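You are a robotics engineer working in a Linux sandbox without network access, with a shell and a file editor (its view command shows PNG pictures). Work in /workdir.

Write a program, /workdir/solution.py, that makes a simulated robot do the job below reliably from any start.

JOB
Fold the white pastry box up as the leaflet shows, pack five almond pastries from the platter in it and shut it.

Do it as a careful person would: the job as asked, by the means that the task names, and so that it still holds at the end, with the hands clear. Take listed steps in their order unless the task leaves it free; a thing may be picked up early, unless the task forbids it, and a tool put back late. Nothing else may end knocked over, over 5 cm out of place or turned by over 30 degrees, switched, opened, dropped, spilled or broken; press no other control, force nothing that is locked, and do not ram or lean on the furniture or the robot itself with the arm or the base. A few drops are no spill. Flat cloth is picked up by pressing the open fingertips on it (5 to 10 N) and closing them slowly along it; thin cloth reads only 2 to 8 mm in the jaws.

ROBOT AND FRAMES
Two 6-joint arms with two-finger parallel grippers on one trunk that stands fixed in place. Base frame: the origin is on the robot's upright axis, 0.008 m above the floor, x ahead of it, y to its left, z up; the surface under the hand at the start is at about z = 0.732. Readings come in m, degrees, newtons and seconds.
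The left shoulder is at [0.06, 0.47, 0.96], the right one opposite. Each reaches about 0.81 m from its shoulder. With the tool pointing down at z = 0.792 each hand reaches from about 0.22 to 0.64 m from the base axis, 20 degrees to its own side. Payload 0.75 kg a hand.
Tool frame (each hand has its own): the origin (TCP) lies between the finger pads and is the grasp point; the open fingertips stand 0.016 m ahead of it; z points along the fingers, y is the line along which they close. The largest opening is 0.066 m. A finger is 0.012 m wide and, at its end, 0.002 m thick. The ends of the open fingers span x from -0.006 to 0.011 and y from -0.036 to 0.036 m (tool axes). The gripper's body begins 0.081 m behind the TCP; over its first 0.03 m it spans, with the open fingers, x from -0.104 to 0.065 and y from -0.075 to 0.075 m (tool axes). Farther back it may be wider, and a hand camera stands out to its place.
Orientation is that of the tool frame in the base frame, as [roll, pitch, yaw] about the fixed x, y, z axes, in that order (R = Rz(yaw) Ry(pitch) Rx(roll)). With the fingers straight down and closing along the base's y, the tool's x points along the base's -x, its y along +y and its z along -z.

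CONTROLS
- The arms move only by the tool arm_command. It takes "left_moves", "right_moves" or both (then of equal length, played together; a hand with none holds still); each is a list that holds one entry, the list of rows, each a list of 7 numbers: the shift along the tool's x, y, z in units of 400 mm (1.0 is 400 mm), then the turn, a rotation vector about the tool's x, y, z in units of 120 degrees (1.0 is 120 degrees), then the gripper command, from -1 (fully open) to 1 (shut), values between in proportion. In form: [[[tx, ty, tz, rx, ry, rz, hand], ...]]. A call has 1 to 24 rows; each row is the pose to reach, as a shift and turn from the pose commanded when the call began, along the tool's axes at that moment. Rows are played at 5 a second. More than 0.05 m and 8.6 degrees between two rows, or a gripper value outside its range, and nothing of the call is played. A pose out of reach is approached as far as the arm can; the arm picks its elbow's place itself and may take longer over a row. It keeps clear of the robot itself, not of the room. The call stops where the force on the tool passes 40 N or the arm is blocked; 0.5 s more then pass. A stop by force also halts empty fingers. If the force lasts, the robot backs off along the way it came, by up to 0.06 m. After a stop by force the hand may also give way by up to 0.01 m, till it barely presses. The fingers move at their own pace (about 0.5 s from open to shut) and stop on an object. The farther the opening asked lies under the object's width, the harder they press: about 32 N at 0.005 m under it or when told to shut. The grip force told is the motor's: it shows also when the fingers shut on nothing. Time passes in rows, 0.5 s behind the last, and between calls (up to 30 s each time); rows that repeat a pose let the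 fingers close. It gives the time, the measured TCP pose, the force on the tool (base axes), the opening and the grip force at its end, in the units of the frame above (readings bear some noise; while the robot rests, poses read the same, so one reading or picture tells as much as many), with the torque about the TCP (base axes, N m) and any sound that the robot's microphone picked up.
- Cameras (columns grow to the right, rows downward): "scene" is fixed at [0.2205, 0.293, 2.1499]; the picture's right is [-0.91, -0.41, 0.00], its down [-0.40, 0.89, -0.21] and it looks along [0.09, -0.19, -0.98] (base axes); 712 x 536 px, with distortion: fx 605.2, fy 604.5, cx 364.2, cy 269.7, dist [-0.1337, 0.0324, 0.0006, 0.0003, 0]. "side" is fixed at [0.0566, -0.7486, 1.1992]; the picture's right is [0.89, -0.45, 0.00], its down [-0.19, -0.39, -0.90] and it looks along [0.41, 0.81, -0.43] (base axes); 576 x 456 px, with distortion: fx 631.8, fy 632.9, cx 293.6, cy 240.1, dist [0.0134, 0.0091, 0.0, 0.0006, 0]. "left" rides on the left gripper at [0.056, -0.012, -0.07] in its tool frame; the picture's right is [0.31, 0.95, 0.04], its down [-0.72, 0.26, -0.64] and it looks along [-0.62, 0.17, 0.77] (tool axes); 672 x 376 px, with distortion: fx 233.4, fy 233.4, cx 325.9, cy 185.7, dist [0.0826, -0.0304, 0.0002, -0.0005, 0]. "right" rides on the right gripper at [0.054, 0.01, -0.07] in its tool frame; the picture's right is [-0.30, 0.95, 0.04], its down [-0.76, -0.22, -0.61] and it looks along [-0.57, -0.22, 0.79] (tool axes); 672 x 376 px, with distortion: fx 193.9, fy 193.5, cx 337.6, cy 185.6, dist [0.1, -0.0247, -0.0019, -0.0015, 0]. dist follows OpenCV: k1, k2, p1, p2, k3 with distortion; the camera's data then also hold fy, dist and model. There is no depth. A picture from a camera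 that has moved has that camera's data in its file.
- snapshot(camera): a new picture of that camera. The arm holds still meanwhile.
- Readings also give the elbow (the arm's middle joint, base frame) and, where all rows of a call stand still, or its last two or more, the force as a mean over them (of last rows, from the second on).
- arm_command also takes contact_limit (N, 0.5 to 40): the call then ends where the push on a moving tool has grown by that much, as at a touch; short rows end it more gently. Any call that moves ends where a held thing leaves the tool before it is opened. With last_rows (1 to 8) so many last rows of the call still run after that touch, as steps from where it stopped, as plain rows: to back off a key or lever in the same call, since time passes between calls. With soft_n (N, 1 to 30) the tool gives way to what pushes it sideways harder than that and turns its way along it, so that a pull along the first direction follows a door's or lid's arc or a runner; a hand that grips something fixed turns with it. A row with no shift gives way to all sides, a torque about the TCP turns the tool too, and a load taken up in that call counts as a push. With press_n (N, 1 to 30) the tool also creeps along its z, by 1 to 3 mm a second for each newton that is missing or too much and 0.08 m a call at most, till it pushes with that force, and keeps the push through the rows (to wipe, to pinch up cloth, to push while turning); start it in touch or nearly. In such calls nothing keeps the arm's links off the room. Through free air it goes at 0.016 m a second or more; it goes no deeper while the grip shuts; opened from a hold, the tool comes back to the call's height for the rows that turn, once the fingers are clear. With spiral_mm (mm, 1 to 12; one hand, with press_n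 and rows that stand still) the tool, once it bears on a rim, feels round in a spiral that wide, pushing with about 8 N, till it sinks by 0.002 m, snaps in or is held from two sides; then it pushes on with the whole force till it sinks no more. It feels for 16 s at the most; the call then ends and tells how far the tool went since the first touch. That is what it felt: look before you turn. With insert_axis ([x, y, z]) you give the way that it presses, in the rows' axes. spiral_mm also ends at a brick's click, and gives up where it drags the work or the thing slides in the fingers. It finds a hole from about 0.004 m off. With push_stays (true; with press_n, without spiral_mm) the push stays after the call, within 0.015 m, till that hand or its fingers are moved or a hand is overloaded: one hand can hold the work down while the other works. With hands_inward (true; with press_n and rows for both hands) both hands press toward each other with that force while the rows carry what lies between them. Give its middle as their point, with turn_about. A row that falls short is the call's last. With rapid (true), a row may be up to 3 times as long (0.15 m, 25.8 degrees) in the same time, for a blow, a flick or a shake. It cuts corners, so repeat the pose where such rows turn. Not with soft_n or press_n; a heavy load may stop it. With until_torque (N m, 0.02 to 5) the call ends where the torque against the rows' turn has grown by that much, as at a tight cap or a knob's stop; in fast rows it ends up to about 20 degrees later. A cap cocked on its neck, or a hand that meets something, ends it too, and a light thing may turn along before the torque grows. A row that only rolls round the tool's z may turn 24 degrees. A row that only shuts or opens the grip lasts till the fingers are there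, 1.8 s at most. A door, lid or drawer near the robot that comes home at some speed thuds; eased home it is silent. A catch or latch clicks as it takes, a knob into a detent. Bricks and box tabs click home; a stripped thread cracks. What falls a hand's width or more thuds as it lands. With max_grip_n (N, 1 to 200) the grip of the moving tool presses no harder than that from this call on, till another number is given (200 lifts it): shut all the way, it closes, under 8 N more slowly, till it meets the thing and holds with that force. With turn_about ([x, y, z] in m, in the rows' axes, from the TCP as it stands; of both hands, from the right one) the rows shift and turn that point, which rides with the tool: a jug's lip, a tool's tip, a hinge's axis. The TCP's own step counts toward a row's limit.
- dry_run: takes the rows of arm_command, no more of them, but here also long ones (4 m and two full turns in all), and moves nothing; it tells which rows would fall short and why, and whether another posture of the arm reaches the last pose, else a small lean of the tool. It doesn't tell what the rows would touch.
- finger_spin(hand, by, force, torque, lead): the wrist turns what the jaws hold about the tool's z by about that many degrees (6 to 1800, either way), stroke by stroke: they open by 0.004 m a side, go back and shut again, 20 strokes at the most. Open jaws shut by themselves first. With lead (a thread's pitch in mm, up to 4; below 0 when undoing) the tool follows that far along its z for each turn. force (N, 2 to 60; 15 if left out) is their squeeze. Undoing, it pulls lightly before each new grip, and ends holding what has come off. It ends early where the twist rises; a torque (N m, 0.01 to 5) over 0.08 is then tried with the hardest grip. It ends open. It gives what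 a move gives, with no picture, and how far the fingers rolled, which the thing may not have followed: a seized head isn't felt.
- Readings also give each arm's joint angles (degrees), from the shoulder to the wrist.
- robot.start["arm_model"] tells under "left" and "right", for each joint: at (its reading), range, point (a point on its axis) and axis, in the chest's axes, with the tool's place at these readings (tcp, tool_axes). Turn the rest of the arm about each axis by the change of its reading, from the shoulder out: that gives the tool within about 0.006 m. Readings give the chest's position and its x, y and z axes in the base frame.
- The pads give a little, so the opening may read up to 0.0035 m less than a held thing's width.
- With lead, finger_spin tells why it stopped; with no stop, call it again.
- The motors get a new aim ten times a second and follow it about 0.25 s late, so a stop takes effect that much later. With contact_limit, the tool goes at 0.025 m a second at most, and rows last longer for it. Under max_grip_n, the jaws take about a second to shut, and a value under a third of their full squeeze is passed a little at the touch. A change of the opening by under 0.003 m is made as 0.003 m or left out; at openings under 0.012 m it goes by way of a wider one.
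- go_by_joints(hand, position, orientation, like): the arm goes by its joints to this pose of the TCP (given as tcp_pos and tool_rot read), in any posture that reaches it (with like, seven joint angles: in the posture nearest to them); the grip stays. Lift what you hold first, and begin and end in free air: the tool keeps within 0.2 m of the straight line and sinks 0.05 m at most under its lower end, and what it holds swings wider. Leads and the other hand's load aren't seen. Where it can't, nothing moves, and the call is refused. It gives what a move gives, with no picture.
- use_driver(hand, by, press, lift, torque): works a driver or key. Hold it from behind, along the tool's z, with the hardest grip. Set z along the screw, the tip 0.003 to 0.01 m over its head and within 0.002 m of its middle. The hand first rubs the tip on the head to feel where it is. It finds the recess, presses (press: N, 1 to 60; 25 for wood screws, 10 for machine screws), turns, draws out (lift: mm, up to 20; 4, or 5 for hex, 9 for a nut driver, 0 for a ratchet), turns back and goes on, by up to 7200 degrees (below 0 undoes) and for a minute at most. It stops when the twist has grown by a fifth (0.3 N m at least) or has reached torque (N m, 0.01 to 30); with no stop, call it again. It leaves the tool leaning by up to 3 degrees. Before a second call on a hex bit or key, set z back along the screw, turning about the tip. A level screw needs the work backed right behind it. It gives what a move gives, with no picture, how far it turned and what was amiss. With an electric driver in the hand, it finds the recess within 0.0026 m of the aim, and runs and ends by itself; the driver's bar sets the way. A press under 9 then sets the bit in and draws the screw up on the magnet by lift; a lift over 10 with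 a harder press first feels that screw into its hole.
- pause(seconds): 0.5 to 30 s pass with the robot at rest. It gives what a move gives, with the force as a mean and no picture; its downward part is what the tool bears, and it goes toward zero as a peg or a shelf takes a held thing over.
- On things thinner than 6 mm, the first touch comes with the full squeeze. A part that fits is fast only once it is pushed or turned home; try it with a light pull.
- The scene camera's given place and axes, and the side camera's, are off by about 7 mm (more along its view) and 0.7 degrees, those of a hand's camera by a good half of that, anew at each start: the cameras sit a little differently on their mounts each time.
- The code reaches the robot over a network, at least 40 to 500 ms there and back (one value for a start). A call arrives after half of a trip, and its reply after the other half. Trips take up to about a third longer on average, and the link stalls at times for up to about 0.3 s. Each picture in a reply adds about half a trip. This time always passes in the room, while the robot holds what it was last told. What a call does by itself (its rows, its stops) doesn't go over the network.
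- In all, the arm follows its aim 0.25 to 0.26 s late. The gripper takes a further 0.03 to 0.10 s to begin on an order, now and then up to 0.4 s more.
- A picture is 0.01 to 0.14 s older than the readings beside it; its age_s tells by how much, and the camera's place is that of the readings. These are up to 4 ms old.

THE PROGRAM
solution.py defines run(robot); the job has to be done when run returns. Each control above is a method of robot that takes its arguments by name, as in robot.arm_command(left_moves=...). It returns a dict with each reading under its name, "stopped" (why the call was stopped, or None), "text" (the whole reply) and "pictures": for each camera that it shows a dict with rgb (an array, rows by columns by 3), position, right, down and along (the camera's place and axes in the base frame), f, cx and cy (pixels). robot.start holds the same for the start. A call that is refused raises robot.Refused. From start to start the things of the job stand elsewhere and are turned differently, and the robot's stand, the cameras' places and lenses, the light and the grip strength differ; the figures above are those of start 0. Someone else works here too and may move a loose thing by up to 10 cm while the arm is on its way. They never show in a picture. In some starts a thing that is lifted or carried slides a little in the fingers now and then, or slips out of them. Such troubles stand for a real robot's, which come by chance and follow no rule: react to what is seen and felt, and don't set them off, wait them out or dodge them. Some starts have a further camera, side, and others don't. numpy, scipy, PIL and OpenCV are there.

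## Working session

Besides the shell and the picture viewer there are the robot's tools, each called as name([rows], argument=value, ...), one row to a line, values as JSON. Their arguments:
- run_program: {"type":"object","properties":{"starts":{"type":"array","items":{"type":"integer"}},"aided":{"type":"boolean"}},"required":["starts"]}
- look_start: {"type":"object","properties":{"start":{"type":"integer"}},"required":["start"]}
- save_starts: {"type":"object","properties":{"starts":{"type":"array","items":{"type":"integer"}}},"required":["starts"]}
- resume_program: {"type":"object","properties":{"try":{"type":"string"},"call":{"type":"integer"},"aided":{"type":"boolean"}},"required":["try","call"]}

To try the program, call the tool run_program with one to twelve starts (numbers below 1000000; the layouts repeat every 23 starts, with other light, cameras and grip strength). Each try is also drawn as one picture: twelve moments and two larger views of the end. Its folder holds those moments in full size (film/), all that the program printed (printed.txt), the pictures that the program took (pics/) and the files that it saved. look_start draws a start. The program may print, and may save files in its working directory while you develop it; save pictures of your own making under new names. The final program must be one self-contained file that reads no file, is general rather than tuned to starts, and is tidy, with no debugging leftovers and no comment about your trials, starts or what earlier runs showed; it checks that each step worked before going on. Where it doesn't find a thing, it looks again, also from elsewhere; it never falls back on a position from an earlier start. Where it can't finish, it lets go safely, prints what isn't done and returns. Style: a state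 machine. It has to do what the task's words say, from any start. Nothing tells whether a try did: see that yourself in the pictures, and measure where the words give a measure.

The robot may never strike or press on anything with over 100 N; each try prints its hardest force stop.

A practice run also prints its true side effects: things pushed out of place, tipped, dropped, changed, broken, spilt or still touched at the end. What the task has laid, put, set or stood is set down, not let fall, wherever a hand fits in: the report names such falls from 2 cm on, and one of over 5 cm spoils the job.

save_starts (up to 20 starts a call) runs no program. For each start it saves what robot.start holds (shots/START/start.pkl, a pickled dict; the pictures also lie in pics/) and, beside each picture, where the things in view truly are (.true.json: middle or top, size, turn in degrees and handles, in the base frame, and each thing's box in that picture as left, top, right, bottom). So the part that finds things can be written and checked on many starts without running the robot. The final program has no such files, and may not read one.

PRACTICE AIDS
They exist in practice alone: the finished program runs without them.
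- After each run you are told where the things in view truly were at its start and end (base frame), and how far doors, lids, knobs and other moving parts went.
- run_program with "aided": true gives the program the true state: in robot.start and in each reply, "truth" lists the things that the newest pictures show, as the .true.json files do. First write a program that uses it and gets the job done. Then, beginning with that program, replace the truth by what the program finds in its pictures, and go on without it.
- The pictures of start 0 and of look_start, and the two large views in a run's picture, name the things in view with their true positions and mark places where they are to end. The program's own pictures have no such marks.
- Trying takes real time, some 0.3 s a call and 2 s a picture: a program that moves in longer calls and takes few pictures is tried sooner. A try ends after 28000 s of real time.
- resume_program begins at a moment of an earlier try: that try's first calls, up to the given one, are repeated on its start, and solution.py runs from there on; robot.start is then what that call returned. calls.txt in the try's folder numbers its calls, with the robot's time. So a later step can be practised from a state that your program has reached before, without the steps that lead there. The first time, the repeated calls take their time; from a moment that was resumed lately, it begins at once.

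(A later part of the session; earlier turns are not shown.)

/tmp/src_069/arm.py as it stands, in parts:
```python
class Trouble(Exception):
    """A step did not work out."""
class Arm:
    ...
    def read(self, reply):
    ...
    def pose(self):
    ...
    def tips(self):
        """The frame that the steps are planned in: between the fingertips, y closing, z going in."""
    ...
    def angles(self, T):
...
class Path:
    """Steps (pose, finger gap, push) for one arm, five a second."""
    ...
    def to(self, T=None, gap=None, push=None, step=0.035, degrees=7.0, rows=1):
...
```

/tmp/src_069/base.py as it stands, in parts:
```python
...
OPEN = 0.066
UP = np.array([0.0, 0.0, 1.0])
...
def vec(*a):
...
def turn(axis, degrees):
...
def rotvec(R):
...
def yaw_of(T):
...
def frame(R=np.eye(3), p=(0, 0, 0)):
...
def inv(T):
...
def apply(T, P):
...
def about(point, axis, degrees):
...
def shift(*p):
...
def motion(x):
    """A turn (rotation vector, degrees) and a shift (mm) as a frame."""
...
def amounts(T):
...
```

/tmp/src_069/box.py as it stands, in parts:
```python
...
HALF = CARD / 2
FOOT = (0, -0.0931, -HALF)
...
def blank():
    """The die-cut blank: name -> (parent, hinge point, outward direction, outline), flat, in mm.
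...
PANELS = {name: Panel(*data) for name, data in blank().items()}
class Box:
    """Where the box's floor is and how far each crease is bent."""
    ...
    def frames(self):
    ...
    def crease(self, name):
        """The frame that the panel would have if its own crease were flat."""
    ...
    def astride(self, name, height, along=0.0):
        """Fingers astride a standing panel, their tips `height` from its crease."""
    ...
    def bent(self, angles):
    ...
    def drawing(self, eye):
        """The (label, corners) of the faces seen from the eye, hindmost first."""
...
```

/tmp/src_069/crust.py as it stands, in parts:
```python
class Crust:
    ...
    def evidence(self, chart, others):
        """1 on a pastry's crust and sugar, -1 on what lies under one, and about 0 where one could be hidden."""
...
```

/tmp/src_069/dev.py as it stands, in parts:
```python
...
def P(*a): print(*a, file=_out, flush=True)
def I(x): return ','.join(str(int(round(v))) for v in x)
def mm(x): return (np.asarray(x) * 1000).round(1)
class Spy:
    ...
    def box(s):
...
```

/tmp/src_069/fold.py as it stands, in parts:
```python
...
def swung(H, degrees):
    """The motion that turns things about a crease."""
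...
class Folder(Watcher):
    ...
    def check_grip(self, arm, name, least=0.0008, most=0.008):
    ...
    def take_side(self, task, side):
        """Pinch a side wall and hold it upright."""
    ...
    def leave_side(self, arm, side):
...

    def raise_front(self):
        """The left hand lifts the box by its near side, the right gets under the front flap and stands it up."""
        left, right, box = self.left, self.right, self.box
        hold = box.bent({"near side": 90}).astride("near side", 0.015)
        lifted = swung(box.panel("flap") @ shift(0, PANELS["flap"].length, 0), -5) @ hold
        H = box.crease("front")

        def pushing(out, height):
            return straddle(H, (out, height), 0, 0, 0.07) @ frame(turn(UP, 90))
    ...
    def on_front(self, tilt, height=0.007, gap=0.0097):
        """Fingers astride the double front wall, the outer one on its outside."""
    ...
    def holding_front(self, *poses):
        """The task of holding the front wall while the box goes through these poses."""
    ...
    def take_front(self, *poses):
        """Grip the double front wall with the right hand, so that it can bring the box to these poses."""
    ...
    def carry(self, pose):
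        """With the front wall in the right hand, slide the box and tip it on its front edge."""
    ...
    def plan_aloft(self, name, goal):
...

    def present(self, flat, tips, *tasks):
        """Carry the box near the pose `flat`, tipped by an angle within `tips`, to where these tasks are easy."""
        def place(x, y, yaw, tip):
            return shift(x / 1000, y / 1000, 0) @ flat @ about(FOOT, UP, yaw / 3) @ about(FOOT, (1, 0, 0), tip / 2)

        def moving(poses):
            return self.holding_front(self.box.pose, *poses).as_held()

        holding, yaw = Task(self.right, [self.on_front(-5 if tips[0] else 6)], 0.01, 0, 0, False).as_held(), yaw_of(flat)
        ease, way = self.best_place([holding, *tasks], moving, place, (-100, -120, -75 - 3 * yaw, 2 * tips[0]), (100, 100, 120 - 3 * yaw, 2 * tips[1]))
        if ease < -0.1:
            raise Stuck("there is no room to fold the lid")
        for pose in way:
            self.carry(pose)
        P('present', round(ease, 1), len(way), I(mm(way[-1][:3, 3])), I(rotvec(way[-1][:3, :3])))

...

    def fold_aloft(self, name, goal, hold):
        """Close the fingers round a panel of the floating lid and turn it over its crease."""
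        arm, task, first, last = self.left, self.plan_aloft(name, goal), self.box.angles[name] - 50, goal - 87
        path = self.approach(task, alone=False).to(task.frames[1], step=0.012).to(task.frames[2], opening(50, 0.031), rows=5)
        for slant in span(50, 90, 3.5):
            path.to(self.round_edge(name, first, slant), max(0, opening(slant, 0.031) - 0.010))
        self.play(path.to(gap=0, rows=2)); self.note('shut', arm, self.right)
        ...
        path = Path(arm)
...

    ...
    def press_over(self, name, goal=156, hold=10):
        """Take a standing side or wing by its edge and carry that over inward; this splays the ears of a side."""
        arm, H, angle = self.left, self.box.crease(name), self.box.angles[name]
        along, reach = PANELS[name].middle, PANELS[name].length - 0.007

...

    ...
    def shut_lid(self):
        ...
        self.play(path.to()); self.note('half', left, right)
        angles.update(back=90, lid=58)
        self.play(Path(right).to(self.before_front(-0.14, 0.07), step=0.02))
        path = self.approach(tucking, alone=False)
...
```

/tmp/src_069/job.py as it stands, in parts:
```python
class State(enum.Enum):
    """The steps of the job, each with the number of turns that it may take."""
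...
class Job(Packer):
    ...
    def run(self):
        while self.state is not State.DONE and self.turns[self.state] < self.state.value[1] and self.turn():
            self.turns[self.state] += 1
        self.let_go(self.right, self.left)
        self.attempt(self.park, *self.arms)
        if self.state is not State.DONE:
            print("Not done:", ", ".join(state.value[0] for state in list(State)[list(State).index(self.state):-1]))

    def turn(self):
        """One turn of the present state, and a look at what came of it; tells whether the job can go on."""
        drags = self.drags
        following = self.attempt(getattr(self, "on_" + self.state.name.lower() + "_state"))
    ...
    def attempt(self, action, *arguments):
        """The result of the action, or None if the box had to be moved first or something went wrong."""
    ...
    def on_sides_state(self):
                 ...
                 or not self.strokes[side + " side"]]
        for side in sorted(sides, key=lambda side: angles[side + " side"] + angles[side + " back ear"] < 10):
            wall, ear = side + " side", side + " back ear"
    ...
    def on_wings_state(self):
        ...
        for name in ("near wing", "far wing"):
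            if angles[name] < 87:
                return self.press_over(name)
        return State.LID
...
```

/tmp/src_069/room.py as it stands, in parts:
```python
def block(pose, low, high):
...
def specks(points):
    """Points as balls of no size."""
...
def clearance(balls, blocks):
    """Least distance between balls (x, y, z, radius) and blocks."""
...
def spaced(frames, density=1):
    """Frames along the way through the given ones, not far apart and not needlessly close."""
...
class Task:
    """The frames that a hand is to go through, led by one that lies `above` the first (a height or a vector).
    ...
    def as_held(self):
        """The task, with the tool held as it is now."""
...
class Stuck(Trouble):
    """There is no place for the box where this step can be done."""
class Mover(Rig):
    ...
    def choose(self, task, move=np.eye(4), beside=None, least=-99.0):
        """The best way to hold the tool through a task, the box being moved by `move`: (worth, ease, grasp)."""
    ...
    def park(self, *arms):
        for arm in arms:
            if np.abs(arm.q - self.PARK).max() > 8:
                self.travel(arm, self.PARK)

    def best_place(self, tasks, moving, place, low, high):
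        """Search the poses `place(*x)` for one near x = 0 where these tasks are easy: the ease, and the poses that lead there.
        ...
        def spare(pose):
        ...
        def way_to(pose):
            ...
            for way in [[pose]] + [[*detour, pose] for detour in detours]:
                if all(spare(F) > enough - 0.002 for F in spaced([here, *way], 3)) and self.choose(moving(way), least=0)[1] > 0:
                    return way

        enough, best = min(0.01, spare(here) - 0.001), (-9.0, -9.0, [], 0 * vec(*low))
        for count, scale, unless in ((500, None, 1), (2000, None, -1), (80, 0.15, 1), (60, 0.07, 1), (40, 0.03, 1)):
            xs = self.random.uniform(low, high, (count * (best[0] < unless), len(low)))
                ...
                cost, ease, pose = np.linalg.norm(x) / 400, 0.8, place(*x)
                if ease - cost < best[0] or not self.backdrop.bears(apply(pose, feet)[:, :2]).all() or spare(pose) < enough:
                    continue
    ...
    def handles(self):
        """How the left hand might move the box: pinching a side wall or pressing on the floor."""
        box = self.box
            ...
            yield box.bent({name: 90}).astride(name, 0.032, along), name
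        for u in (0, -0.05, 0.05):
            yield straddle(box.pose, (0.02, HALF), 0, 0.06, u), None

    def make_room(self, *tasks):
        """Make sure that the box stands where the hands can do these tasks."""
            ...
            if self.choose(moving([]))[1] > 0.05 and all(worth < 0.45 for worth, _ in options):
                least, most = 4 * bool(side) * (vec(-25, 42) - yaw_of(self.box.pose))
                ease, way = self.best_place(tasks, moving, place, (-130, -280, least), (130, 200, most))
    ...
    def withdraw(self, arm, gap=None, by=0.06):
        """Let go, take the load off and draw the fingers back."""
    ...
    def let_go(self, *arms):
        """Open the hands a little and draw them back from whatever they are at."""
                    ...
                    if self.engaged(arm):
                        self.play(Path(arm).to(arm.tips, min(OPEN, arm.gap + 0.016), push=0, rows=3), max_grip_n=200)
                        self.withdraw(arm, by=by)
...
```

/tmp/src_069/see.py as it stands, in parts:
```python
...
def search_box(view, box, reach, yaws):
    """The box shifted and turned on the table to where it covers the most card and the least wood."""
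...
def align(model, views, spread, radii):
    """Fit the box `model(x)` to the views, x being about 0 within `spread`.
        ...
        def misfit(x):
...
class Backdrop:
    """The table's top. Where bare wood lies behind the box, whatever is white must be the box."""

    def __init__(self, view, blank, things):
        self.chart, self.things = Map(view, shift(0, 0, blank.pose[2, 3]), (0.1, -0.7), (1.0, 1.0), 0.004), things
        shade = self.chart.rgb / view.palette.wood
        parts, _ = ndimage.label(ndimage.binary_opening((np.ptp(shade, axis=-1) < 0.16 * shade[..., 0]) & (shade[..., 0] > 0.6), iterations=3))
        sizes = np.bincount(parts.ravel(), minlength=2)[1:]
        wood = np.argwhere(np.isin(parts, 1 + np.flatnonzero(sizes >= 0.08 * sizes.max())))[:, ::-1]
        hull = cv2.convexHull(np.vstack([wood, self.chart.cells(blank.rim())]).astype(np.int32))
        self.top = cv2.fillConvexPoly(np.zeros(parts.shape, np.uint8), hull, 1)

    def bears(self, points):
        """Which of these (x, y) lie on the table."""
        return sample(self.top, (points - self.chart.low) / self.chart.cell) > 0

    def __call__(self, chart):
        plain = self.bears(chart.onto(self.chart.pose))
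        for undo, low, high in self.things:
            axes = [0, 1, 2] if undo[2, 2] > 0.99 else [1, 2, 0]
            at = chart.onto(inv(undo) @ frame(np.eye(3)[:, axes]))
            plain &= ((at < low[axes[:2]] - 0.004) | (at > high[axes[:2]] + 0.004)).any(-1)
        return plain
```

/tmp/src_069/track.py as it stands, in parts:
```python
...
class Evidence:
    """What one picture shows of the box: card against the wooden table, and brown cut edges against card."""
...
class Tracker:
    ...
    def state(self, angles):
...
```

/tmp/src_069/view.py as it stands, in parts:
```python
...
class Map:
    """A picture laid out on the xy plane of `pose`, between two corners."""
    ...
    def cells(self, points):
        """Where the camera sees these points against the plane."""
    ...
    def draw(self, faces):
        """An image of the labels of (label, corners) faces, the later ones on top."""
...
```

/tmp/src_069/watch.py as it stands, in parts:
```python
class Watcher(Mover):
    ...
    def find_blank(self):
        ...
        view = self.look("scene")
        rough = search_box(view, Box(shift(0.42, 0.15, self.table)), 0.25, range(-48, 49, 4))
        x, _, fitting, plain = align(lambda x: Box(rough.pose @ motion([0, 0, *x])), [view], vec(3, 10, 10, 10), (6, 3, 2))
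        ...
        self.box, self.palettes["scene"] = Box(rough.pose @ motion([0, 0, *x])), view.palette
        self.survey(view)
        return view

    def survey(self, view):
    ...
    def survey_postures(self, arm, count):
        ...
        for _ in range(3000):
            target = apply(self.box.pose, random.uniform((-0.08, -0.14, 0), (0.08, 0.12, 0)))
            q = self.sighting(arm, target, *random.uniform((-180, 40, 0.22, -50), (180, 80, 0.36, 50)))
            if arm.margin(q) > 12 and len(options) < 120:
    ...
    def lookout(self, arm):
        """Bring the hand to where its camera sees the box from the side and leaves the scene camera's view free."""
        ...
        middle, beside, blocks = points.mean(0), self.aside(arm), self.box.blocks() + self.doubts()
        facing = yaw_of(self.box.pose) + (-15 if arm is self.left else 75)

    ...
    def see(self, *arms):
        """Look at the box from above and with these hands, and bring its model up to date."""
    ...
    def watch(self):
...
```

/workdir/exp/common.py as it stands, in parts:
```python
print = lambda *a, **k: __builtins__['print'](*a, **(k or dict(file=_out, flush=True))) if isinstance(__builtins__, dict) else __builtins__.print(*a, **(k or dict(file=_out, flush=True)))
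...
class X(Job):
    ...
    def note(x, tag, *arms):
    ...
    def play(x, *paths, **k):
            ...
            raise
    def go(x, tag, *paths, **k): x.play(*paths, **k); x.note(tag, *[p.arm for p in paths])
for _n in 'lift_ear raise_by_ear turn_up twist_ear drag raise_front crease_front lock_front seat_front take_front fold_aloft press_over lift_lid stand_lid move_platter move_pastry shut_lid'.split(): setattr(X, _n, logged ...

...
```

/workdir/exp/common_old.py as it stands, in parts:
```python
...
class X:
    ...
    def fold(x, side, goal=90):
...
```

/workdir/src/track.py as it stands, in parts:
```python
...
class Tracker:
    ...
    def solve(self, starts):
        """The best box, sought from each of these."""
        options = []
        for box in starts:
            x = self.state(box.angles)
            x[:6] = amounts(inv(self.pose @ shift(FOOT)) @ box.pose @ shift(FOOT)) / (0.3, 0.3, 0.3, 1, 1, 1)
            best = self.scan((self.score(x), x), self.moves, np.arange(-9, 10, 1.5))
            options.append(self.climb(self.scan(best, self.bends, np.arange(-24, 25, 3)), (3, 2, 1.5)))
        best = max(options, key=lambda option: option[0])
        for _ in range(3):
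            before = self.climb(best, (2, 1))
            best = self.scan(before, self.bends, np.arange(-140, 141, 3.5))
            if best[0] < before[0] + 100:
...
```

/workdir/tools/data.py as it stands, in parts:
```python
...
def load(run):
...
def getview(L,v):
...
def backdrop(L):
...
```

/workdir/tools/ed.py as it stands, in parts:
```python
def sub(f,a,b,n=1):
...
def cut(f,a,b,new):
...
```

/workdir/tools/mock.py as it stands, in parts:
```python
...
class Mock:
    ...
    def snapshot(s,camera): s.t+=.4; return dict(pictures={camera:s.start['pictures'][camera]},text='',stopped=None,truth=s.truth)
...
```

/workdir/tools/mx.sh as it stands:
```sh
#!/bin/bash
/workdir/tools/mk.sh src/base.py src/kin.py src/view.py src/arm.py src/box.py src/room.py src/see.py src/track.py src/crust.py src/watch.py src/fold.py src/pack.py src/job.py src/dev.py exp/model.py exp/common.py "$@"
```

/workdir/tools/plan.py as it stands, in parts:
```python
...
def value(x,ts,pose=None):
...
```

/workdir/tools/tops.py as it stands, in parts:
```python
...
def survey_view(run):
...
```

View /tmp/m.png

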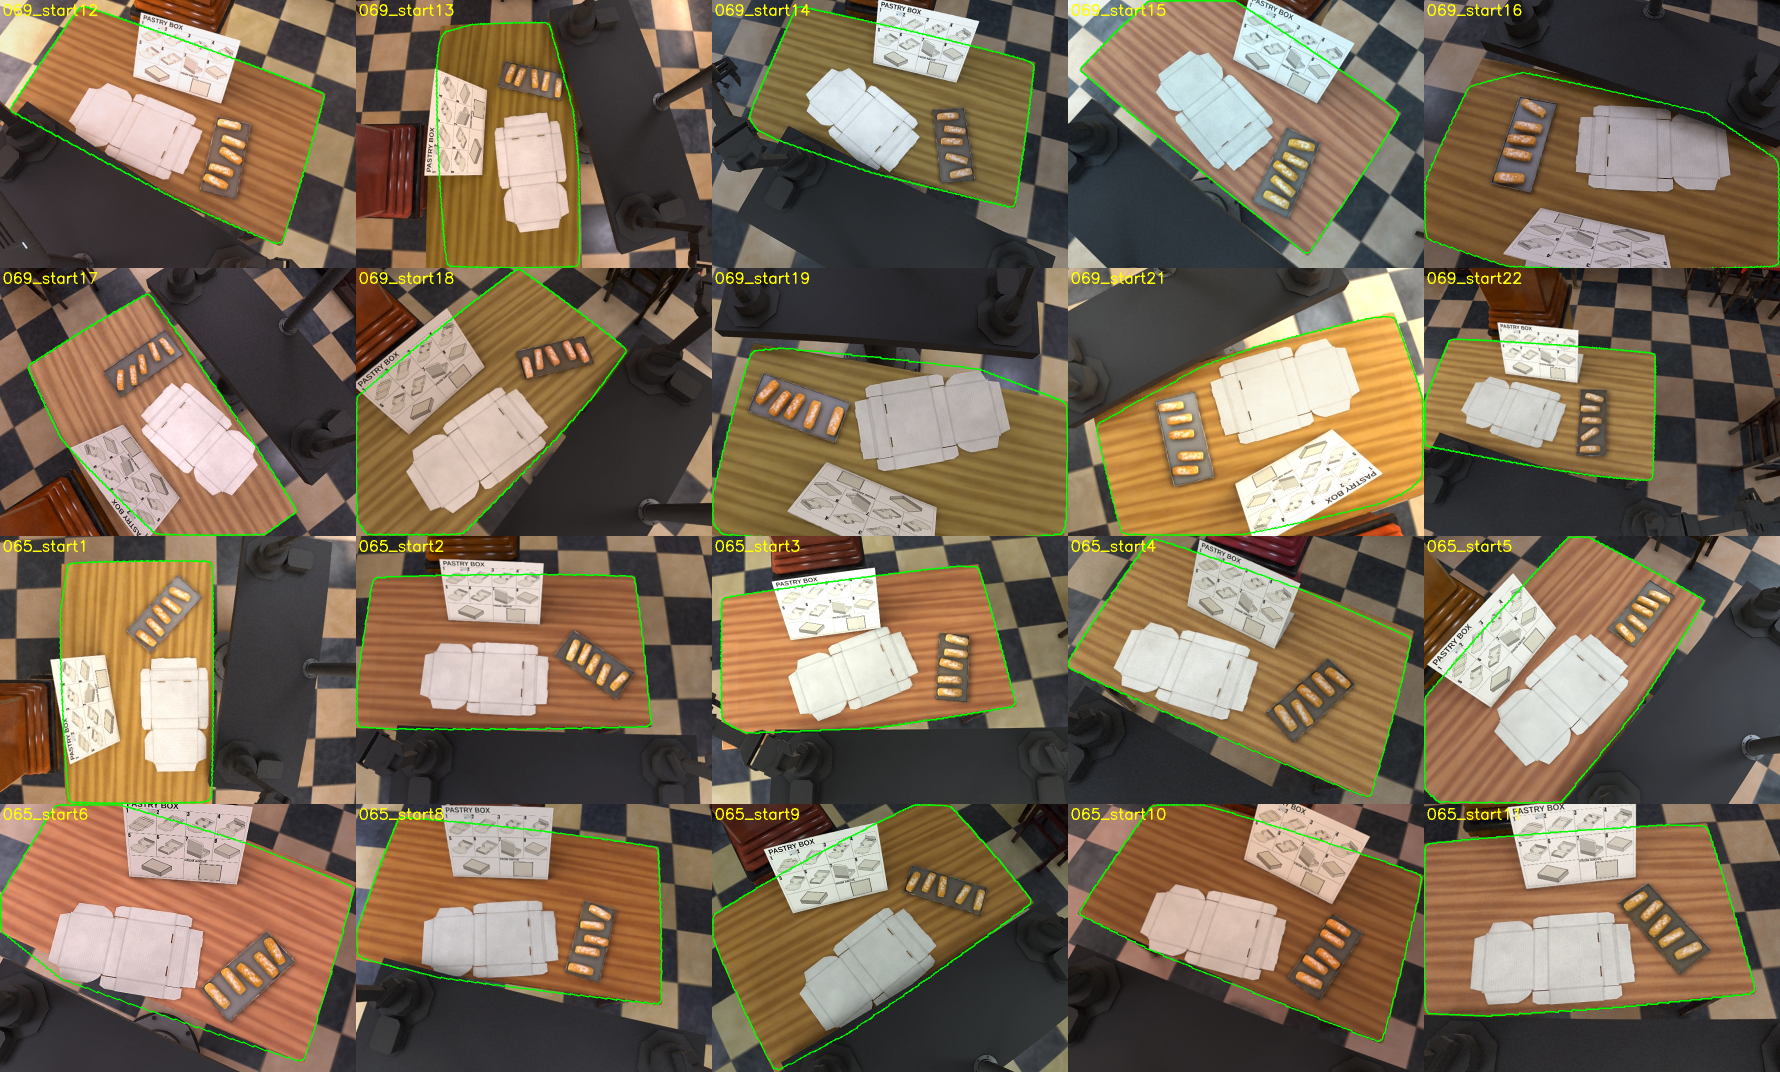

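```bash
cd /workdir && cat tools/ed.py && cat > /tmp/e.py <<'E'
exec(open('/workdir/tools/ed.py').read())
import re
p='/workdir/src/see.py'; s=open(p).read()
a=s.index('    def __init__(self, view, blank, things):'); b=s.index('    def bears(self, points):')
s=s[:a]+'''    def __init__(self, view, blank, things):
        chart = Map(view, shift(0, 0, blank.pose[2, 3]), (0.1, -0.7), (1.0, 1.0), 0.004)
        shade = chart.rgb / view.palette.wood
        parts, _ = ndimage.label(ndimage.binary_opening((np.ptp(shade, axis=-1) < 0.16 * shade[..., 0]) & (shade[..., 0] > 0.6), iterations=3))
        sizes = np.bincount(parts.ravel(), minlength=2)[1:]
        wood = np.isin(parts, 1 + np.flatnonzero(sizes >= 0.08 * sizes.max()))
        corners = np.vstack([np.argwhere(wood)[:, ::-1], chart.cells(apply(blank.pose, PANELS["floor"].outline))])
        self.chart, self.things = chart, things
        self.top = cv2.fillConvexPoly(np.zeros(parts.shape, np.uint8), cv2.convexHull(corners.astype(np.int32)), 1)
        covered = ndimage.binary_dilation(chart.draw(blank.drawing(view.pose[:3, 3])), iterations=2)
        self.trim(1.0 * wood - 3 * (self(chart) & ~covered & (np.ptp(shade, axis=-1) > 0.3 * shade[..., 0])))

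    def trim(self, evidence):
        """Cut the top off along the straight near edge that leaves out the most evidence against it."""
        cuts = []
        for yaw in range(-30, 31):
            depth = ((self.chart.points @ turn(UP, yaw)[:, 0] + 1) / self.chart.cell).astype(int)
            sums = np.bincount(depth.ravel(), evidence.ravel()).cumsum()
            cuts.append((sums.min(), depth > sums.argmin()))
        self.top *= min(cuts, key=lambda cut: cut[0])[1]

'''+s[b:]
open(p,'w').write(s)
E
python3 /tmp/e.py; OMP_NUM_THREADS=1 python3 tools/tops.py 069_start{12,13,14,16,17,19,21} 065_start{6,8,10}
```

```text
def sub(f,a,b,n=1):
    f='/workdir/'+f; s=open(f).read(); assert a in s,(f,a); open(f,'w').write(s.replace(a,b,n))
def cut(f,a,b,new):
    f='/workdir/'+f; s=open(f).read(); i=s.index(a); j=s.index(b,i) if b else len(s); open(f,'w').write(s[:i]+new+s[j:])
def add(f,new): open('/workdir/'+f,'a').write(new)
```

View /tmp/m.png

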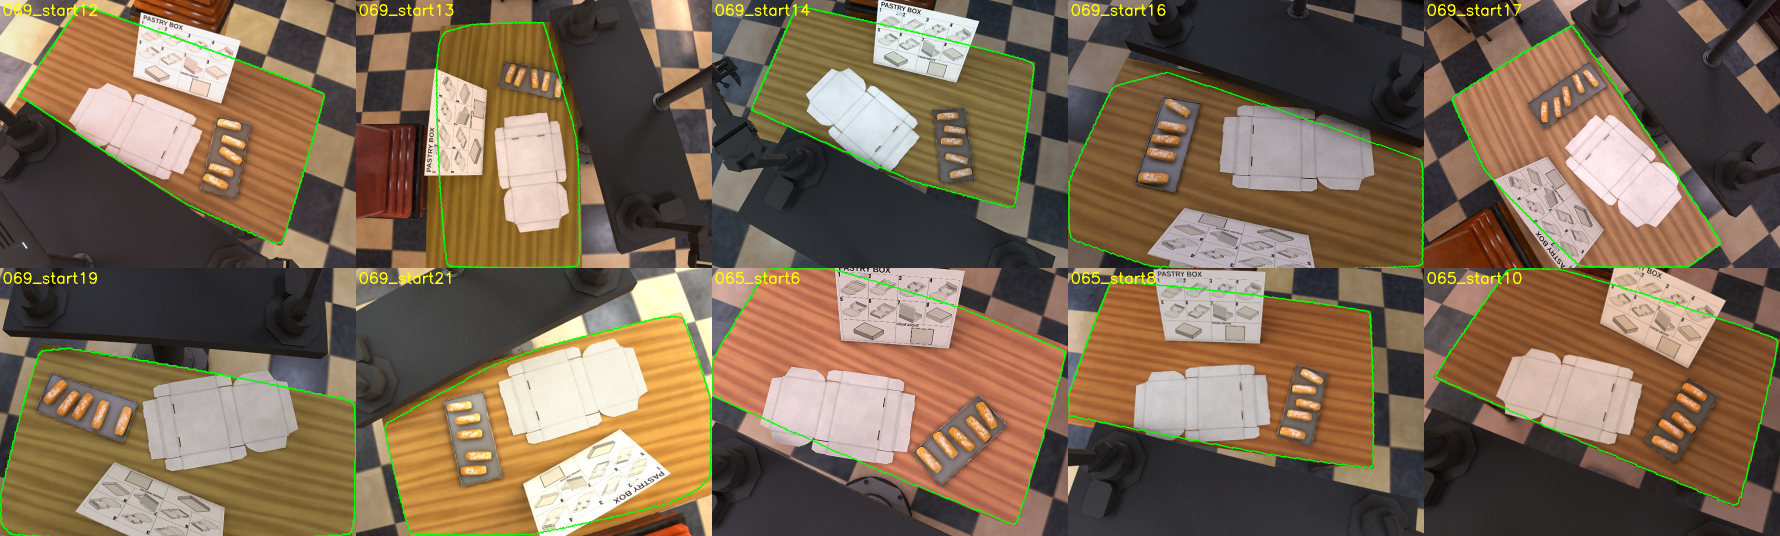

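```bash
cd /workdir && OMP_NUM_THREADS=1 python3 - <<'E'
import sys
sys.path.insert(0,'tools')
from tops import *
for k in (12,13,14,15,16,17,18,19,21,22):
    L=load(f'069_start{k}'); out=[]
    for e in L['log']:
        if e['kind']=='track' and e['guess'][0][2,1]>.05:
            out.append('%.0f:'%np.degrees(np.arcsin(e['guess'][0][2,1]))+','.join('%.0f'%v for v in amounts(inv(e['guess'][0]@shift(FOOT))@e['fit'][0]@shift(FOOT))))
    print(k,*out)
L,w=survey_view('069_start19'); L['backdrop']=Backdrop(w,Box(L['origin']),L['things'])
o=[]
for e in L['log']:
    if e['kind']=='track':
        v=getview(L,e['views'][0]); v.backdrop=L['backdrop']; b=Box(*e['fit']); o.append('%.0f/%.0f'%(1000*e['misfit'],1000*Evidence(v,[b]).misfit(b)))
print(*o[::2])
E
grep -h "present\|^While" runs/069_start{14,18,22}/out.txt | cut -c1-100; sed -n '/class Box/,$p' src/box.py
```

```text
12 22:2,1,-0,2,-12,-0 26:1,0,-0,-0,-12,0 11:-0,-0,2,0,-6,3
13 11:1,-0,0,-3,2,3 21:2,2,2,7,-10,4 10:1,2,-4,3,-13,-1
14 18:2,1,-0,4,-10,3 27:3,-3,-8,-8,-0,6 12:1,0,-0,-1,-8,4
15 22:2,-0,-0,5,-12,4 27:3,1,-0,2,-9,-1 10:-0,-1,0,-0,-5,2
16 23:2,0,-1,-2,-8,4 28:2,-1,0,0,-4,1 10:-0,-0,0,-5,-8,7
17 10:3,-0,-2,-7,-3,-1 13:-1,-0,6,-3,-3,6 21:2,-1,1,-5,-4,1 11:-0,1,-3,4,-11,4
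18 22:3,-0,-0,-2,-7,0 23:-3,-1,3,-3,-9,5 11:0,0,-0,1,-9,2
19 15:0,-0,2,-4,2,7 26:2,-0,-2,-5,-4,1 10:1,0,-0,-1,-8,0
21 21:3,-0,-1,-4,-4,0 15:-3,-2,6,-3,-4,10 22:3,0,0,1,-4,2 10:-0,1,-2,-1,-12,-1
22 22:3,-0,-1,-2,-9,0 25:-25,-8,-34,-47,-124,62 21:-1,-1,1,-11,-6,5 17:-0,-1,4,-13,-5,3 17:-17,2,2,15,-15,3
43/8 38/7 32/12 31/11 35/12 74/14 68/16 38/15 31/15 67/12 49/13 59/18 73/20 69/15 75/17 104/19 105/19
present 0.2 3 362,182,776 18,0,1
present 0.8 3 344,140,788 26,6,27
present 0.8 3 393,153,766 12,2,16
present 0.8 1 342,135,747 0,0,3
While packing the pastries: the pastry is not where it was
present 0.8 3 359,105,783 22,2,12
present 0.8 1 393,109,784 23,0,1
present 0.8 1 370,93,766 11,0,4
present 0.8 1 371,101,748 0,0,3
While locking the inner wall: stopped in row 11 (right hand): the force on the tool passed its limit
present 0.8 3 373,109,780 22,4,18
While folding the wings and the flap: there is no room to fold the lid
While folding the wings and the flap: the box doesn't look as it should
present 0.8 1 411,-142,778 21,1,4
present 0.8 1 441,-162,772 17,-2,-10
While folding the wings and the flap: there is no room to fold the lid
class Box:
    """Where the box's floor is and how far each crease is bent."""

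    LINKS = [(list(PANELS).index(panel.parent), inv(PANELS[panel.parent].flat) @ panel.flat)
             for panel in PANELS.values() if panel.parent]

    def __init__(self, pose, angles=None):
        self.pose = pose
        self.angles = {name: 0.0 for name in PANELS} | (angles or {})

    def frames(self):
        frames = frame(turn((1, 0, 0), list(self.angles.values())))
        frames[0] = self.pose
        for k, (parent, link) in enumerate(self.LINKS, 1):
            frames[k] = frames[parent] @ link @ frames[k]
        return frames

    def panel(self, name):
        return self.frames()[list(PANELS).index(name)]

    def crease(self, name):
        """The frame that the panel would have if its own crease were flat."""
        return self.bent({name: 0}).panel(name)

    def astride(self, name, height, along=0.0):
        """Fingers astride a standing panel, their tips `height` from its crease."""
        angle = self.angles[name]
        return straddle(self.crease(name), (height * cos(angle), height * sin(angle)), angle - 90, 0, along)

    @property
    def locked(self):
        return self.angles["front"] + self.angles["rim"] + self.angles["inner"] > 255

    @property
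    def tipped(self):
        return self.pose[2, 1] > 0.05

    @property
    def standing_sides(self):
        return [name for name in ("near side", "far side") if self.angles[name] > 55]

    def bent(self, angles):
        return Box(self.pose, self.angles | angles)

    def faces(self, eye):
        """For each panel, the frame of the face that is seen from the eye."""
        frames = self.frames()
        frames[:, :3, 3] += HALF * frames[:, :3, 2] * np.sign(((eye - frames[:, :3, 3]) * frames[:, :3, 2]).sum(1))[:, None]
        return dict(zip(PANELS, frames))

    def drawing(self, eye):
        """The (label, corners) of the faces seen from the eye, hindmost first."""
        faces = [(k, apply(T, PANELS[name].outline)) for k, (name, T) in enumerate(self.faces(eye).items(), 1)]
        return sorted(faces, key=lambda face: face[1][:, 2].mean() - 0.1 * np.linalg.norm(face[1].mean(0) - eye))

    def blocks(self):
        return [block(T, panel.outline.min(0), panel.outline.max(0)) for T, panel in zip(self.frames(), PANELS.values())]

    def rim(self):
        """Points along the edges of all panels."""
        return np.vstack([apply(T, np.linspace(panel.outline, np.roll(panel.outline, 1, 0), 8).reshape(-1, 3))
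                          for T, panel in zip(self.frames(), PANELS.values())])


class Pastry:
    """A pastry's frame: x along it, z up, in its middle."""

    LENGTH, WIDTH, HEIGHT = 0.099, 0.0345, 0.0235
    HALF = vec(LENGTH, WIDTH, HEIGHT) / 2
    WAYS = np.array([unit(way) for way in itertools.product((-1, -0.1, 0.1, 1), repeat=3)])

    def __init__(self, pose):
        self.pose = pose

    def skin(self):
        """Points on the rounded corners."""
        return apply(self.pose, np.sign(self.WAYS) * (self.HALF - 0.009) + 0.009 * self.WAYS)

    def hold(self, tilt, higher=0.0):
        """Fingers across the pastry, their tips close over what it lies on, or `higher` up toward its middle."""
        depth = max(0.0005, self.HEIGHT / 2 - 0.004 - higher - self.WIDTH / 2 * abs(sin(tilt))) / cos(tilt)
        return self.pose @ frame(turn((1, 0, 0), tilt) @ DOWN) @ shift(0, 0, depth)

    def rolled(self, angle):
        """The pastry rolled about its length and raised so that it rests on its edge."""
        rise = (self.WIDTH * abs(sin(angle)) - self.HEIGHT * (1 - cos(angle))) / 2
        return Pastry(self.pose @ frame(turn((1, 0, 0), angle), (0, 0, rise)))

    def lies_at(self, other):
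        D = inv(other.pose) @ self.pose
        return abs(D[0, 3]) < 0.016 and abs(D[1, 3]) < 0.013 and abs(D[1, 0]) < sin(14)
```

```bash
cd /workdir && cat tools/mock.py | cut -c1-330; cat tools/mockall.sh; sed -n 1,58p src/arm.py; sed -n '1,30p' src/box.py | grep -n "FOOT\|AJAR\|SHUT\|SPRUNG\|LOCKED"; grep -n "^FOOT\|^AJAR\|^SHUT\|^SPRUNG\|^LOCKED" src/*.py
```

```text
"""ideal-kinematics mock: catches python errors only"""
import sys,os,pickle,runpy,json,copy
exec(open('/workdir/tools/lib.py').read())
class Mock:
    class Refused(Exception): pass
    def __init__(s,i):
        s.J=np.random.default_rng(i).uniform((-.015,-.03,-5),(.025,.03,5))*(i>11); i%=12
        s.start=start(i); s.c=chains(s.start); s.T={h:readT(s.start,h)@shift(0,0,-TIP) for h in HANDS}; s.g={h:.066 for h in HANDS}; s.t=0; s.n=0
        d=json.load(open(f'/workdir/shots/{i}/pics/000_scene.true.json')); s.truth=d if isinstance(d,list) else d['things']; s.start['truth']=s.truth
        s.pastries=[t for t in truth(i) if t['name']=='almond pastry']
        for t in s.truth:
            for k,a in json.loads(os.environ.get('A','{}')).items():
                if t['name'].endswith(k): t['now']=a
    def rep(s):
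        s.n+=1; o=dict(stopped=None,text='heard: click, click'*s.x.last.startswith('seat'),truth=s.truth,time_s=s.t)
        for h in HANDS:
            T=s.T[h]; q=s.c[h].inverse(T@shift(0,0,TIP))
            o.update({h+'_tcp_pos':T[:3,3].tolist(),h+'_tool_rot':Rotation.from_matrix(T[:3,:3]).as_euler('xyz',degrees=True).tolist(),h+'_joint angles':np.insert(q,2,0).tolist(),h+'_finger_gap':s.g[h],h+'_finger_force':10.,h+'_ft_force':[0,0,10.],h+'_torque':[0,0,0.]})
        return o
    def arm_command(s,left_moves=None,right_moves=None,**k):
        for h,m in zip(HANDS,(left_moves,right_moves)):
            if m:
                assert len(m[0])<=24; r=np.array(m[0][-1]); n=len(m[0])
                s.T[h]=s.T[h]@frame(Rotation.from_rotvec(r[3:6]*120,degrees=True).as_matrix(),r[:3]*.4); s.g[h]=max((1-r[6])*.033,.03 if s.x.last.startswith('move_p') else .009 if h=='right' and not s.x.last.startswith('raise_f') else .053 if s.x.last.startswith('lift_ear') else .042 if s.x.last.startswith('raise_by') else .002)
        s.t+=n*.2+.8; return s.rep()
    def go_by_joints(s,hand,position,orientation,like=None):
        s.T[hand]=frame(Rotation.from_euler('xyz',orientation,degrees=True).as_matrix(),position); s.t+=2; return s.rep()
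    def pause(s,seconds): s.t+=seconds; return s.rep()
    def snapshot(s,camera): s.t+=.4; return dict(pictures={camera:s.start['pictures'][camera]},text='',stopped=None,truth=s.truth)
if __name__=='__main__':
    d='/tmp/mock'+(sys.argv[1] if len(sys.argv)>1 else ''); os.makedirs(d,exist_ok=True); os.chdir(d); m=Mock(int(sys.argv[1]) if len(sys.argv)>1 else 2)
    runpy.run_path('/workdir/solution.py')['run'](m); print('mock ok',m.n,'calls',round(m.t),'s')
#!/bin/bash
cd /workdir; echo ${@:-0 1 2 3 4 5 6 7 8 9 10 11} | tr ' ' '\n' | OMP_NUM_THREADS=1 xargs -P2 -I{} sh -c 'python3 tools/mock.py {} > /tmp/mock{}.txt 2>&1'
for i in ${@:-0 1 2 3 4 5 6 7 8 9 10 11}; do echo "$i: $(cut -c9-12 /tmp/mock$i.txt) d$(grep -c drag /tmp/mock$i/out.txt) $(grep slot /tmp/mock$i/out.txt | awk '{printf "%s%s",$3,substr($4,1,1)}' | sed s/0r1r2r3r4r//) $(grep -v present /tmp/mock$i/out.txt | grep -B1 -E '^(While|Not|[A-Za-z]*Error)' | grep -v '^--' | sed -E 's/^ *[0-9]+ (t[0-9]+ >> )?//; s/While [a-z ]*:/!/; s/Not done.*/NOT DONE/; s/ [0-9]+,.*//' | sort | uniq -c | sed -E 's/^ +//' | tr '\n' ';' | cut -c1-300)"; done


class Trouble(Exception):
    """A step did not work out."""


class Arm:
    """One arm: its calibration, its last command, its last reading, and the postures that the robot has barred."""

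    STIFFNESS = vec(3.0, 4.0, 3.5, 2.0, 2.5, 0.5)
    HAND = vec([3, 3, -8, 8], [3, -3, -8, 8], [1, 9, -34, 14], [1, -9, -34, 14], [0, 13, -66, 21], [0, -13, -66, 21],
               [0, -57, -114, 28], [0, -25, -117, 30], [0, 25, -117, 30], [0, 57, -114, 28], [55, 0, -94, 22],
               [-86, 0, -128, 33], [-48, 0, -138, 22], [0, 0, -150, 36], [0, 0, -190, 32]) / 1000

    def __init__(self, name, start):
        self.name = name
        self.chain = Chain(start["arm_model"][name], frame(np.array(start["chest axes"]).T, start["chest position"]))
        self.offset, self.grasp, self.barred = np.zeros(6), np.eye(4), []
        self.read(start)
        self.mount = self.told_mount = inv(self.chain.forward(self.q)) @ View(start["pictures"][name]).pose
        self.aim_gap = self.gap
        self.assume(self.q)

    def read(self, reply):
        R = Rotation.from_euler("xyz", reply[self.name + "_tool_rot"], degrees=True).as_matrix()
        angles = np.array(reply[self.name + "_joint angles"])[Chain.USED]
        q = self.chain.inverse(frame(R, reply[self.name + "_tcp_pos"]) @ shift(0, 0, TIP), angles)
        self.q = angles if q is None or np.abs(q - angles).max() > 1.5 else q
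        self.gap = reply[self.name + "_finger_gap"]
        self.grip = reply[self.name + "_finger_force"]
        self.force = np.array(reply[self.name + "_ft_force"])

    def assume(self, q):
        """Take q as what the motors are now told."""
        self.told, self.wanted = q.copy(), self.q.copy()
        self.slack, self.trim = np.full(6, 0.5), np.zeros(6)
        self.aim, self.aim_push = self.tips, np.zeros(3)

    @property
    def pose(self):
        return self.chain.forward(self.q + self.offset)

    @property
    def tips(self):
        """The frame that the steps are planned in: between the fingertips, y closing, z going in."""
        return self.pose @ inv(self.grasp)

    def tcp(self, q):
        """The tool's pose as the robot itself reckons it."""
        return self.chain.forward(q) @ shift(0, 0, -TIP)

    def angles(self, T):
        q = self.chain.inverse(T)
        return None if q is None else q - self.offset

    def margin(self, q):
        """Degrees to the nearest joint limit or to a stretched elbow or wrist; negative out of reach."""
        if q is None:
6:FOOT = (0, -0.0931, -HALF)
7:LOCKED = {"front": 90, "rim": 90, "inner": 90, "near front ear": 90, "far front ear": 90}
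8:SPRUNG = {"front": 52, "rim": 53, "inner": 57}
9:SHUT = {"back": 90, "lid": 90, "flap": 88}
10:AJAR = {"back": 50, "lid": 38, "flap": 55}
src/box.py:6:FOOT = (0, -0.0931, -HALF)
src/box.py:7:LOCKED = {"front": 90, "rim": 90, "inner": 90, "near front ear": 90, "far front ear": 90}
src/box.py:8:SPRUNG = {"front": 52, "rim": 53, "inner": 57}
src/box.py:9:SHUT = {"back": 90, "lid": 90, "flap": 88}
src/box.py:10:AJAR = {"back": 50, "lid": 38, "flap": 55}
src/fold.py:3:SHUTTING_LINE = -0.045
```

```bash
cd /workdir && cat > /tmp/e.py <<'E'
exec(open('/workdir/tools/ed.py').read())
cut('src/watch.py','''        rough = search_box(view, Box(shift(0.42, 0.15''','''        self.survey(view)
        return view''','''        options = []
        for guess in (shift(0.42, 0.15, self.table), frame(turn(UP, 180), (0.42, 0.3, self.table))):
            rough = search_box(view, Box(guess), 0.25, range(-88, 89, 4)).pose
            x, _, fitting, plain = align(lambda x: Box(rough @ motion([0, 0, *x])), [view], vec(3, 10, 10, 10), (6, 3, 2))
            options.append((fitting, plain, rough @ motion([0, 0, *x])))
        fitting, plain, pose = max(options, key=lambda option: option[0])
        if fitting < max(150, 0.7 * plain):
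            raise Trouble("the flat box is not to be seen")
        self.box, self.palettes["scene"] = Box(pose), view.palette
''')
sub('src/watch.py','''            target = apply(self.box.pose, random.uniform((-0.08, -0.14, 0), (0.08, 0.12, 0)))
''','''            target = apply(self.box.pose, random.uniform((-0.08, -0.14, 0), (0.08, 0.12, 0)) + (0, 0.17 * self.box.reversed, 0))
''')
sub('src/watch.py','''facing = yaw_of(self.box.pose) + (''','''facing = yaw_of(self.box.pose) + 180 * self.box.reversed + (''')
sub('src/box.py','''    @property
    def standing_sides''','''    @property
    def reversed(self):
        """Whether the lid lies to the robot's right."""
        return self.pose[1, 1] < 0

    @property
    def standing_sides''')
sub('src/box.py','FOOT = (0, -0.0931, -HALF)\n','FOOT = (0, -0.0931, -HALF)\nBALANCE = vec(0, 0.073, 0)\n')
sub('src/room.py','''or pressing on the floor."""''','''or pressing on the floor while that is empty."""''')
sub('src/room.py','''        for u in (0, -0.05, 0.05):
''','''        for u in (0, -0.05, 0.05) if box.angles["back"] < 30 else ():
''')
sub('src/room.py','''least, most = 4 * bool(side) * (vec(-25, 42)''','''least, most = 4 * bool(side and not self.box.reversed) * (vec(-25, 42)''')
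sub('src/room.py','''or spare(pose) < enough:''','''or spare(pose) < max(enough, 0):''')
sub('src/room.py','''self.choose(moving(way), least=0)[1] > 0:
                    return way
''','''self.choose(moving(way), least=0)[1] > tight:
                    return way
''')
sub('src/room.py','''        enough, best = min(0.01, spare(here) - 0.001), (-9.0, -9.0, [], 0 * vec(*low))
''','''        enough, tight = min(0.01, spare(here) - 0.001), np.clip(self.choose(moving([]))[1] - 0.05, -0.6, 0)
        best = (-9.0, -9.0, [], 0 * vec(*low))
''')
sub('src/room.py','''min(OPEN, arm.gap + 0.016), push=0, rows=3)''','''np.clip(arm.gap + 0.016, 0.05 * tipped, OPEN), push=0, rows=3)''')
sub('src/room.py','''        for arm in arms:
            for by in (0.07, 0.04, 0.02):
''','''        for arm in arms:
            tipped = arm is self.right and bool(self.box) and self.box.tipped
            for by in (0.07, 0.04, 0.02):
''')
cut('src/fold.py','''    def present(self, flat, tips''','''    def fold_aloft''','''    def held(self):
        """The box's pose as the right hand means it; a tipped box sags a little from there."""
        return self.right.aim @ inv(self.on_front(-5)) @ self.box.pose if self.box.tipped else self.box.pose

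    def present(self, flat, tips, *tasks):
        """Carry the box near the pose `flat`, tipped by an angle within `tips`, to where these tasks are easy."""
        def place(x, y, yaw, tip):
            return shift(x / 1000, y / 1000, 0) @ flat @ about(FOOT, UP, yaw / 3) @ about(FOOT, (1, 0, 0), tip / 2)

        def moving(poses):
            return self.holding_front(*(pose @ sag for pose in (self.box.pose, *poses))).as_held()

        sag, yaw = inv(self.box.pose) @ self.held(), yaw_of(flat)
        hold = self.held() @ inv(self.box.pose) @ self.on_front(-5 if tips[0] else 6)
        ease, way = self.best_place([Task(self.right, [hold], 0.01, 0, 0, False).as_held(), *tasks], moving, place,
                                    (-100, -120, -75 - 3 * yaw, 2 * tips[0]), (100, 100, 120 - 3 * yaw, 2 * tips[1]))
        if ease < -0.1:
            raise Stuck("there is no room to fold the lid")
        for pose in way:
            self.carry(pose @ sag)
        P('present', round(ease, 1), len(way), I(mm(way[-1][:3, 3])), I(rotvec(way[-1][:3, :3])))

    def fold_lid(self, strokes):
        """The right hand tips the box forward, so that its lid floats, and the left makes these (panel, goal, hold) strokes."""
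        flat = self.box.pose
        tipped = [flat @ about(FOOT, UP, yaw - yaw_of(flat)) @ about(FOOT, (1, 0, 0), 15) for yaw in (-5, 38)]
        self.make_room(self.holding_front(flat, *tipped))
        self.take_front(*tipped)
        try:
            for name, goal, hold in strokes:
                for _ in range(3):
                    self.lookout(self.left)
                    self.present(flat, (11, 30), self.plan_aloft(name, goal))
                    self.see(self.left); self.note('tipped', self.right)
                    self.check_grip(self.right, "front wall", 0.005, 0.014)
                    if self.choose(self.plan_aloft(name, goal))[1] > -0.1:
                        break
                self.fold_aloft(name, goal, hold)
        finally:
            self.put_flat(flat)

    def put_flat(self, flat):
        """Set the tipped box down near where it stood, and let it go."""
        self.let_go(self.left)
        self.box.pose = self.held()
        with contextlib.suppress(Trouble):
            self.lookout(self.left)
            self.present(flat, (0, 0))
        if self.box.tipped:
            self.carry(flat)
        self.withdraw(self.right, 0.03)

''')
sub('src/fold.py','''    def raise_front(self):''','''    def open_place(self, pose, hold):
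        """The nearest pose on the table where nothing is beside or over the box, and the left hand can have this hold on it."""
        rim, holding = np.vstack([self.box.rim(), self.box.rim() + 0.06 * UP]), Task(self.left, [hold], 0.03, 0, 0.12, False)
        for x, y, yaw in sorted(self.random.normal(0, 0.06, (2000, 3)), key=np.linalg.norm):
            place = shift(x, y, 0) @ pose @ about(BALANCE, UP, 250 * yaw)
            move = place @ inv(self.box.pose)
            if (self.backdrop.bears(apply(place, PANELS["floor"].outline)[:, :2]).all()
                    and clearance(specks(apply(move, rim)), self.BODY + self.things) > 0.02 and self.choose(holding, move)[1] > 0.5):
                return place
        raise Stuck("there is no room to turn the box round")

    def plan_turning(self, side):
        """The task of lifting the box by this side and turning it round before the robot, and the pose where it ends."""
        here = self.box.pose
        hold = self.box.bent({side: 90}).astride(side, 0.015, apply(inv(self.box.crease(side)) @ here, BALANCE)[0])
        rim = np.vstack([self.box.rim(), apply(swung(self.box.crease(side), 25), self.box.rim())])[::3]
        shoulders = [block(shift(arm.chain.shoulder), (-0.1, -0.1, -0.1), (0.1, 0.1, 0.3)) for arm in self.arms]
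        start, options = self.open_place(here, hold), []
        end = self.open_place(start @ about(BALANCE, UP, 180), hold)
        for way, *middle in itertools.product((-1, 1), (0.28, 0.32, 0.36), np.arange(-0.05, 0.2, 0.05), (0.92, 0.96)):
            aloft = [frame(turn(UP, yaw_of(start) + a), middle) @ shift(-BALANCE)
                     for a in np.linspace(0, (yaw_of(end) - yaw_of(start)) % (360 * way), 13)]
            up, down = (shift((middle[2] - pose[2, 3]) * UP) @ pose for pose in (start, end))
            task = Task(self.left, [pose @ inv(here) @ hold for pose in (here, start, up, *aloft, down, end)], 0.03, 20, solid=False)
            points = np.vstack([apply(pose @ inv(here), rim) for pose in spaced([up, *aloft, down])])
            room = clearance(specks(points), self.BODY + self.things + shoulders)
            options.append((min(room / 0.05, self.choose(task, least=0)[1]) if room > 0 else -1, task))
        ease, task = max(options, key=lambda option: option[0])
        P('turning', round(ease, 2), [I(mm(F[:3, 3])) for F in task.frames[1::3]], I(mm(end[:3, 3])), round(yaw_of(end)))
        if ease < 0.1:
            raise Stuck("there is no room to turn the box round")
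        return task, end

    def turn_round(self, side):
        """Turn a box whose lid lies to the right, holding it by a standing side."""
        arm, (task, end) = self.left, self.plan_turning(side)
        _, _, start, up, *aloft, down, last = task.frames
        self.park(self.right)
        self.take_side(task, side)
        self.play(Path(arm).to(shift(0.007 * UP) @ start, step=0.01, degrees=2.5).to(up, step=0.01)); self.note('up', arm); self.peek()
        self.check_grip(arm, side)
        path = Path(arm)
        for F in (*aloft, down):
            path.to(F, step=0.012, degrees=4)
        self.play(path); self.note('turned', arm); self.peek()
        self.box.pose = end
        self.play(Path(arm).to(last, step=0.008).to()); self.note('down', arm)
        self.leave_side(arm, side)

    def raise_front(self):''')
sub('src/fold.py','''        arm, H, angle = self.left, self.box.crease(name), self.box.angles[name]
        along, reach''','''        arm, H, angle = self.left, self.box.crease(name), min(self.box.angles[name], 84)
        along, reach''')
sub('src/fold.py','''        angles.update(back=90, lid=58)
''','''        if left.tips[2, 3] > left.aim[2, 3] + 0.01:
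            path = Path(left)
            for F in arc[::-1]:
                path.to(F, step=0.012)
            self.play(path)
            raise Trouble("the lid has caught on a side wall")
        angles.update(back=90, lid=58)
''')
sub('src/job.py','''        for side in sorted(sides, key''','''        if self.box.reversed and len(sides) < 2:
            return self.turn_round(max(self.box.standing_sides, key=angles.get))
        for side in sorted(sides, key''')
sub('src/job.py','''            if angles[name] < 87:
''','''            if self.strokes[name] < (3 if angles[name] < 87 else 1):
''')
cut('src/job.py','''        while self.state is not State.DONE and''','''    def turn(self)''','''        try:
            while self.state is not State.DONE and self.turns[self.state] < self.state.value[1] and self.turn():
                self.turns[self.state] += 1
        finally:
            self.let_go(self.right, self.left)
            self.attempt(self.park, *self.arms)
            if self.state is not State.DONE:
                print("Not done:", ", ".join(state.value[0] for state in list(State)[list(State).index(self.state):-1]))

''')
sub('exp/common.py','''    def go(x, tag''','''    def peek(x):
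        for c in ('scene', 'side', 'left') * (not x.mock):
            with contextlib.suppress(Exception): x.s.snapshot(camera=c)
        x.note('peek')
    def go(x, tag''')
sub('exp/common.py',"twist_ear drag raise_front","twist_ear drag turn_round raise_front")
sub('tools/mock.py',"*(i>11); i%=12","*(i>22); i%=23")
E
python3 /tmp/e.py && tools/mx.sh exp/all.py && time tools/mockall.sh 20 43 && head -30 /tmp/mock20/out.txt
```

```text
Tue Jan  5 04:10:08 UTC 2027
20: 510  d7 1r0l1r2r3r4r 
43: 486  d6  
  4 t6 >> lift_ear near back ear
 13 t29 >> raise_by_ear near
 20 t48 >> turn_up near side
 29 t74 >> press_over near side
 37 t103 >> turn_round near side
turning 0.18 ['453,267,766', '469,73,975', '422,143,975', '338,159,975', '268,113,975', '250,30,975'] 416,162,751 11
 55 t158 >> lift_ear far back ear
 55 t158 >> drag 397,181/11 near side
 62 t173 >> lift_ear far back ear
 69 t191 >> raise_by_ear far
 77 t212 >> turn_up far side
 85 t237 >> press_over far side
 93 t266 >> twist_ear far back ear
106 t306 >> twist_ear near back ear
106 t306 >> drag 426,171/-1 near side
113 t321 >> twist_ear near back ear
126 t361 >> twist_ear near front ear
139 t401 >> twist_ear far front ear
139 t401 >> drag 391,203/2 near side
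146 t416 >> twist_ear far front ear
159 t456 >> raise_front
175 t498 >> crease_front
175 t498 >> drag 394,209/-1 near side
183 t515 >> crease_front
195 t553 >> lock_front
195 t553 >> drag 351,123/15 near side
206 t578 >> lock_front
240 t660 >> seat_front
   ! 241 heard: click, click
   ! 242 heard: click, click
real	0m49.498s
user	1m35.226s
sys	0m0.149s
```

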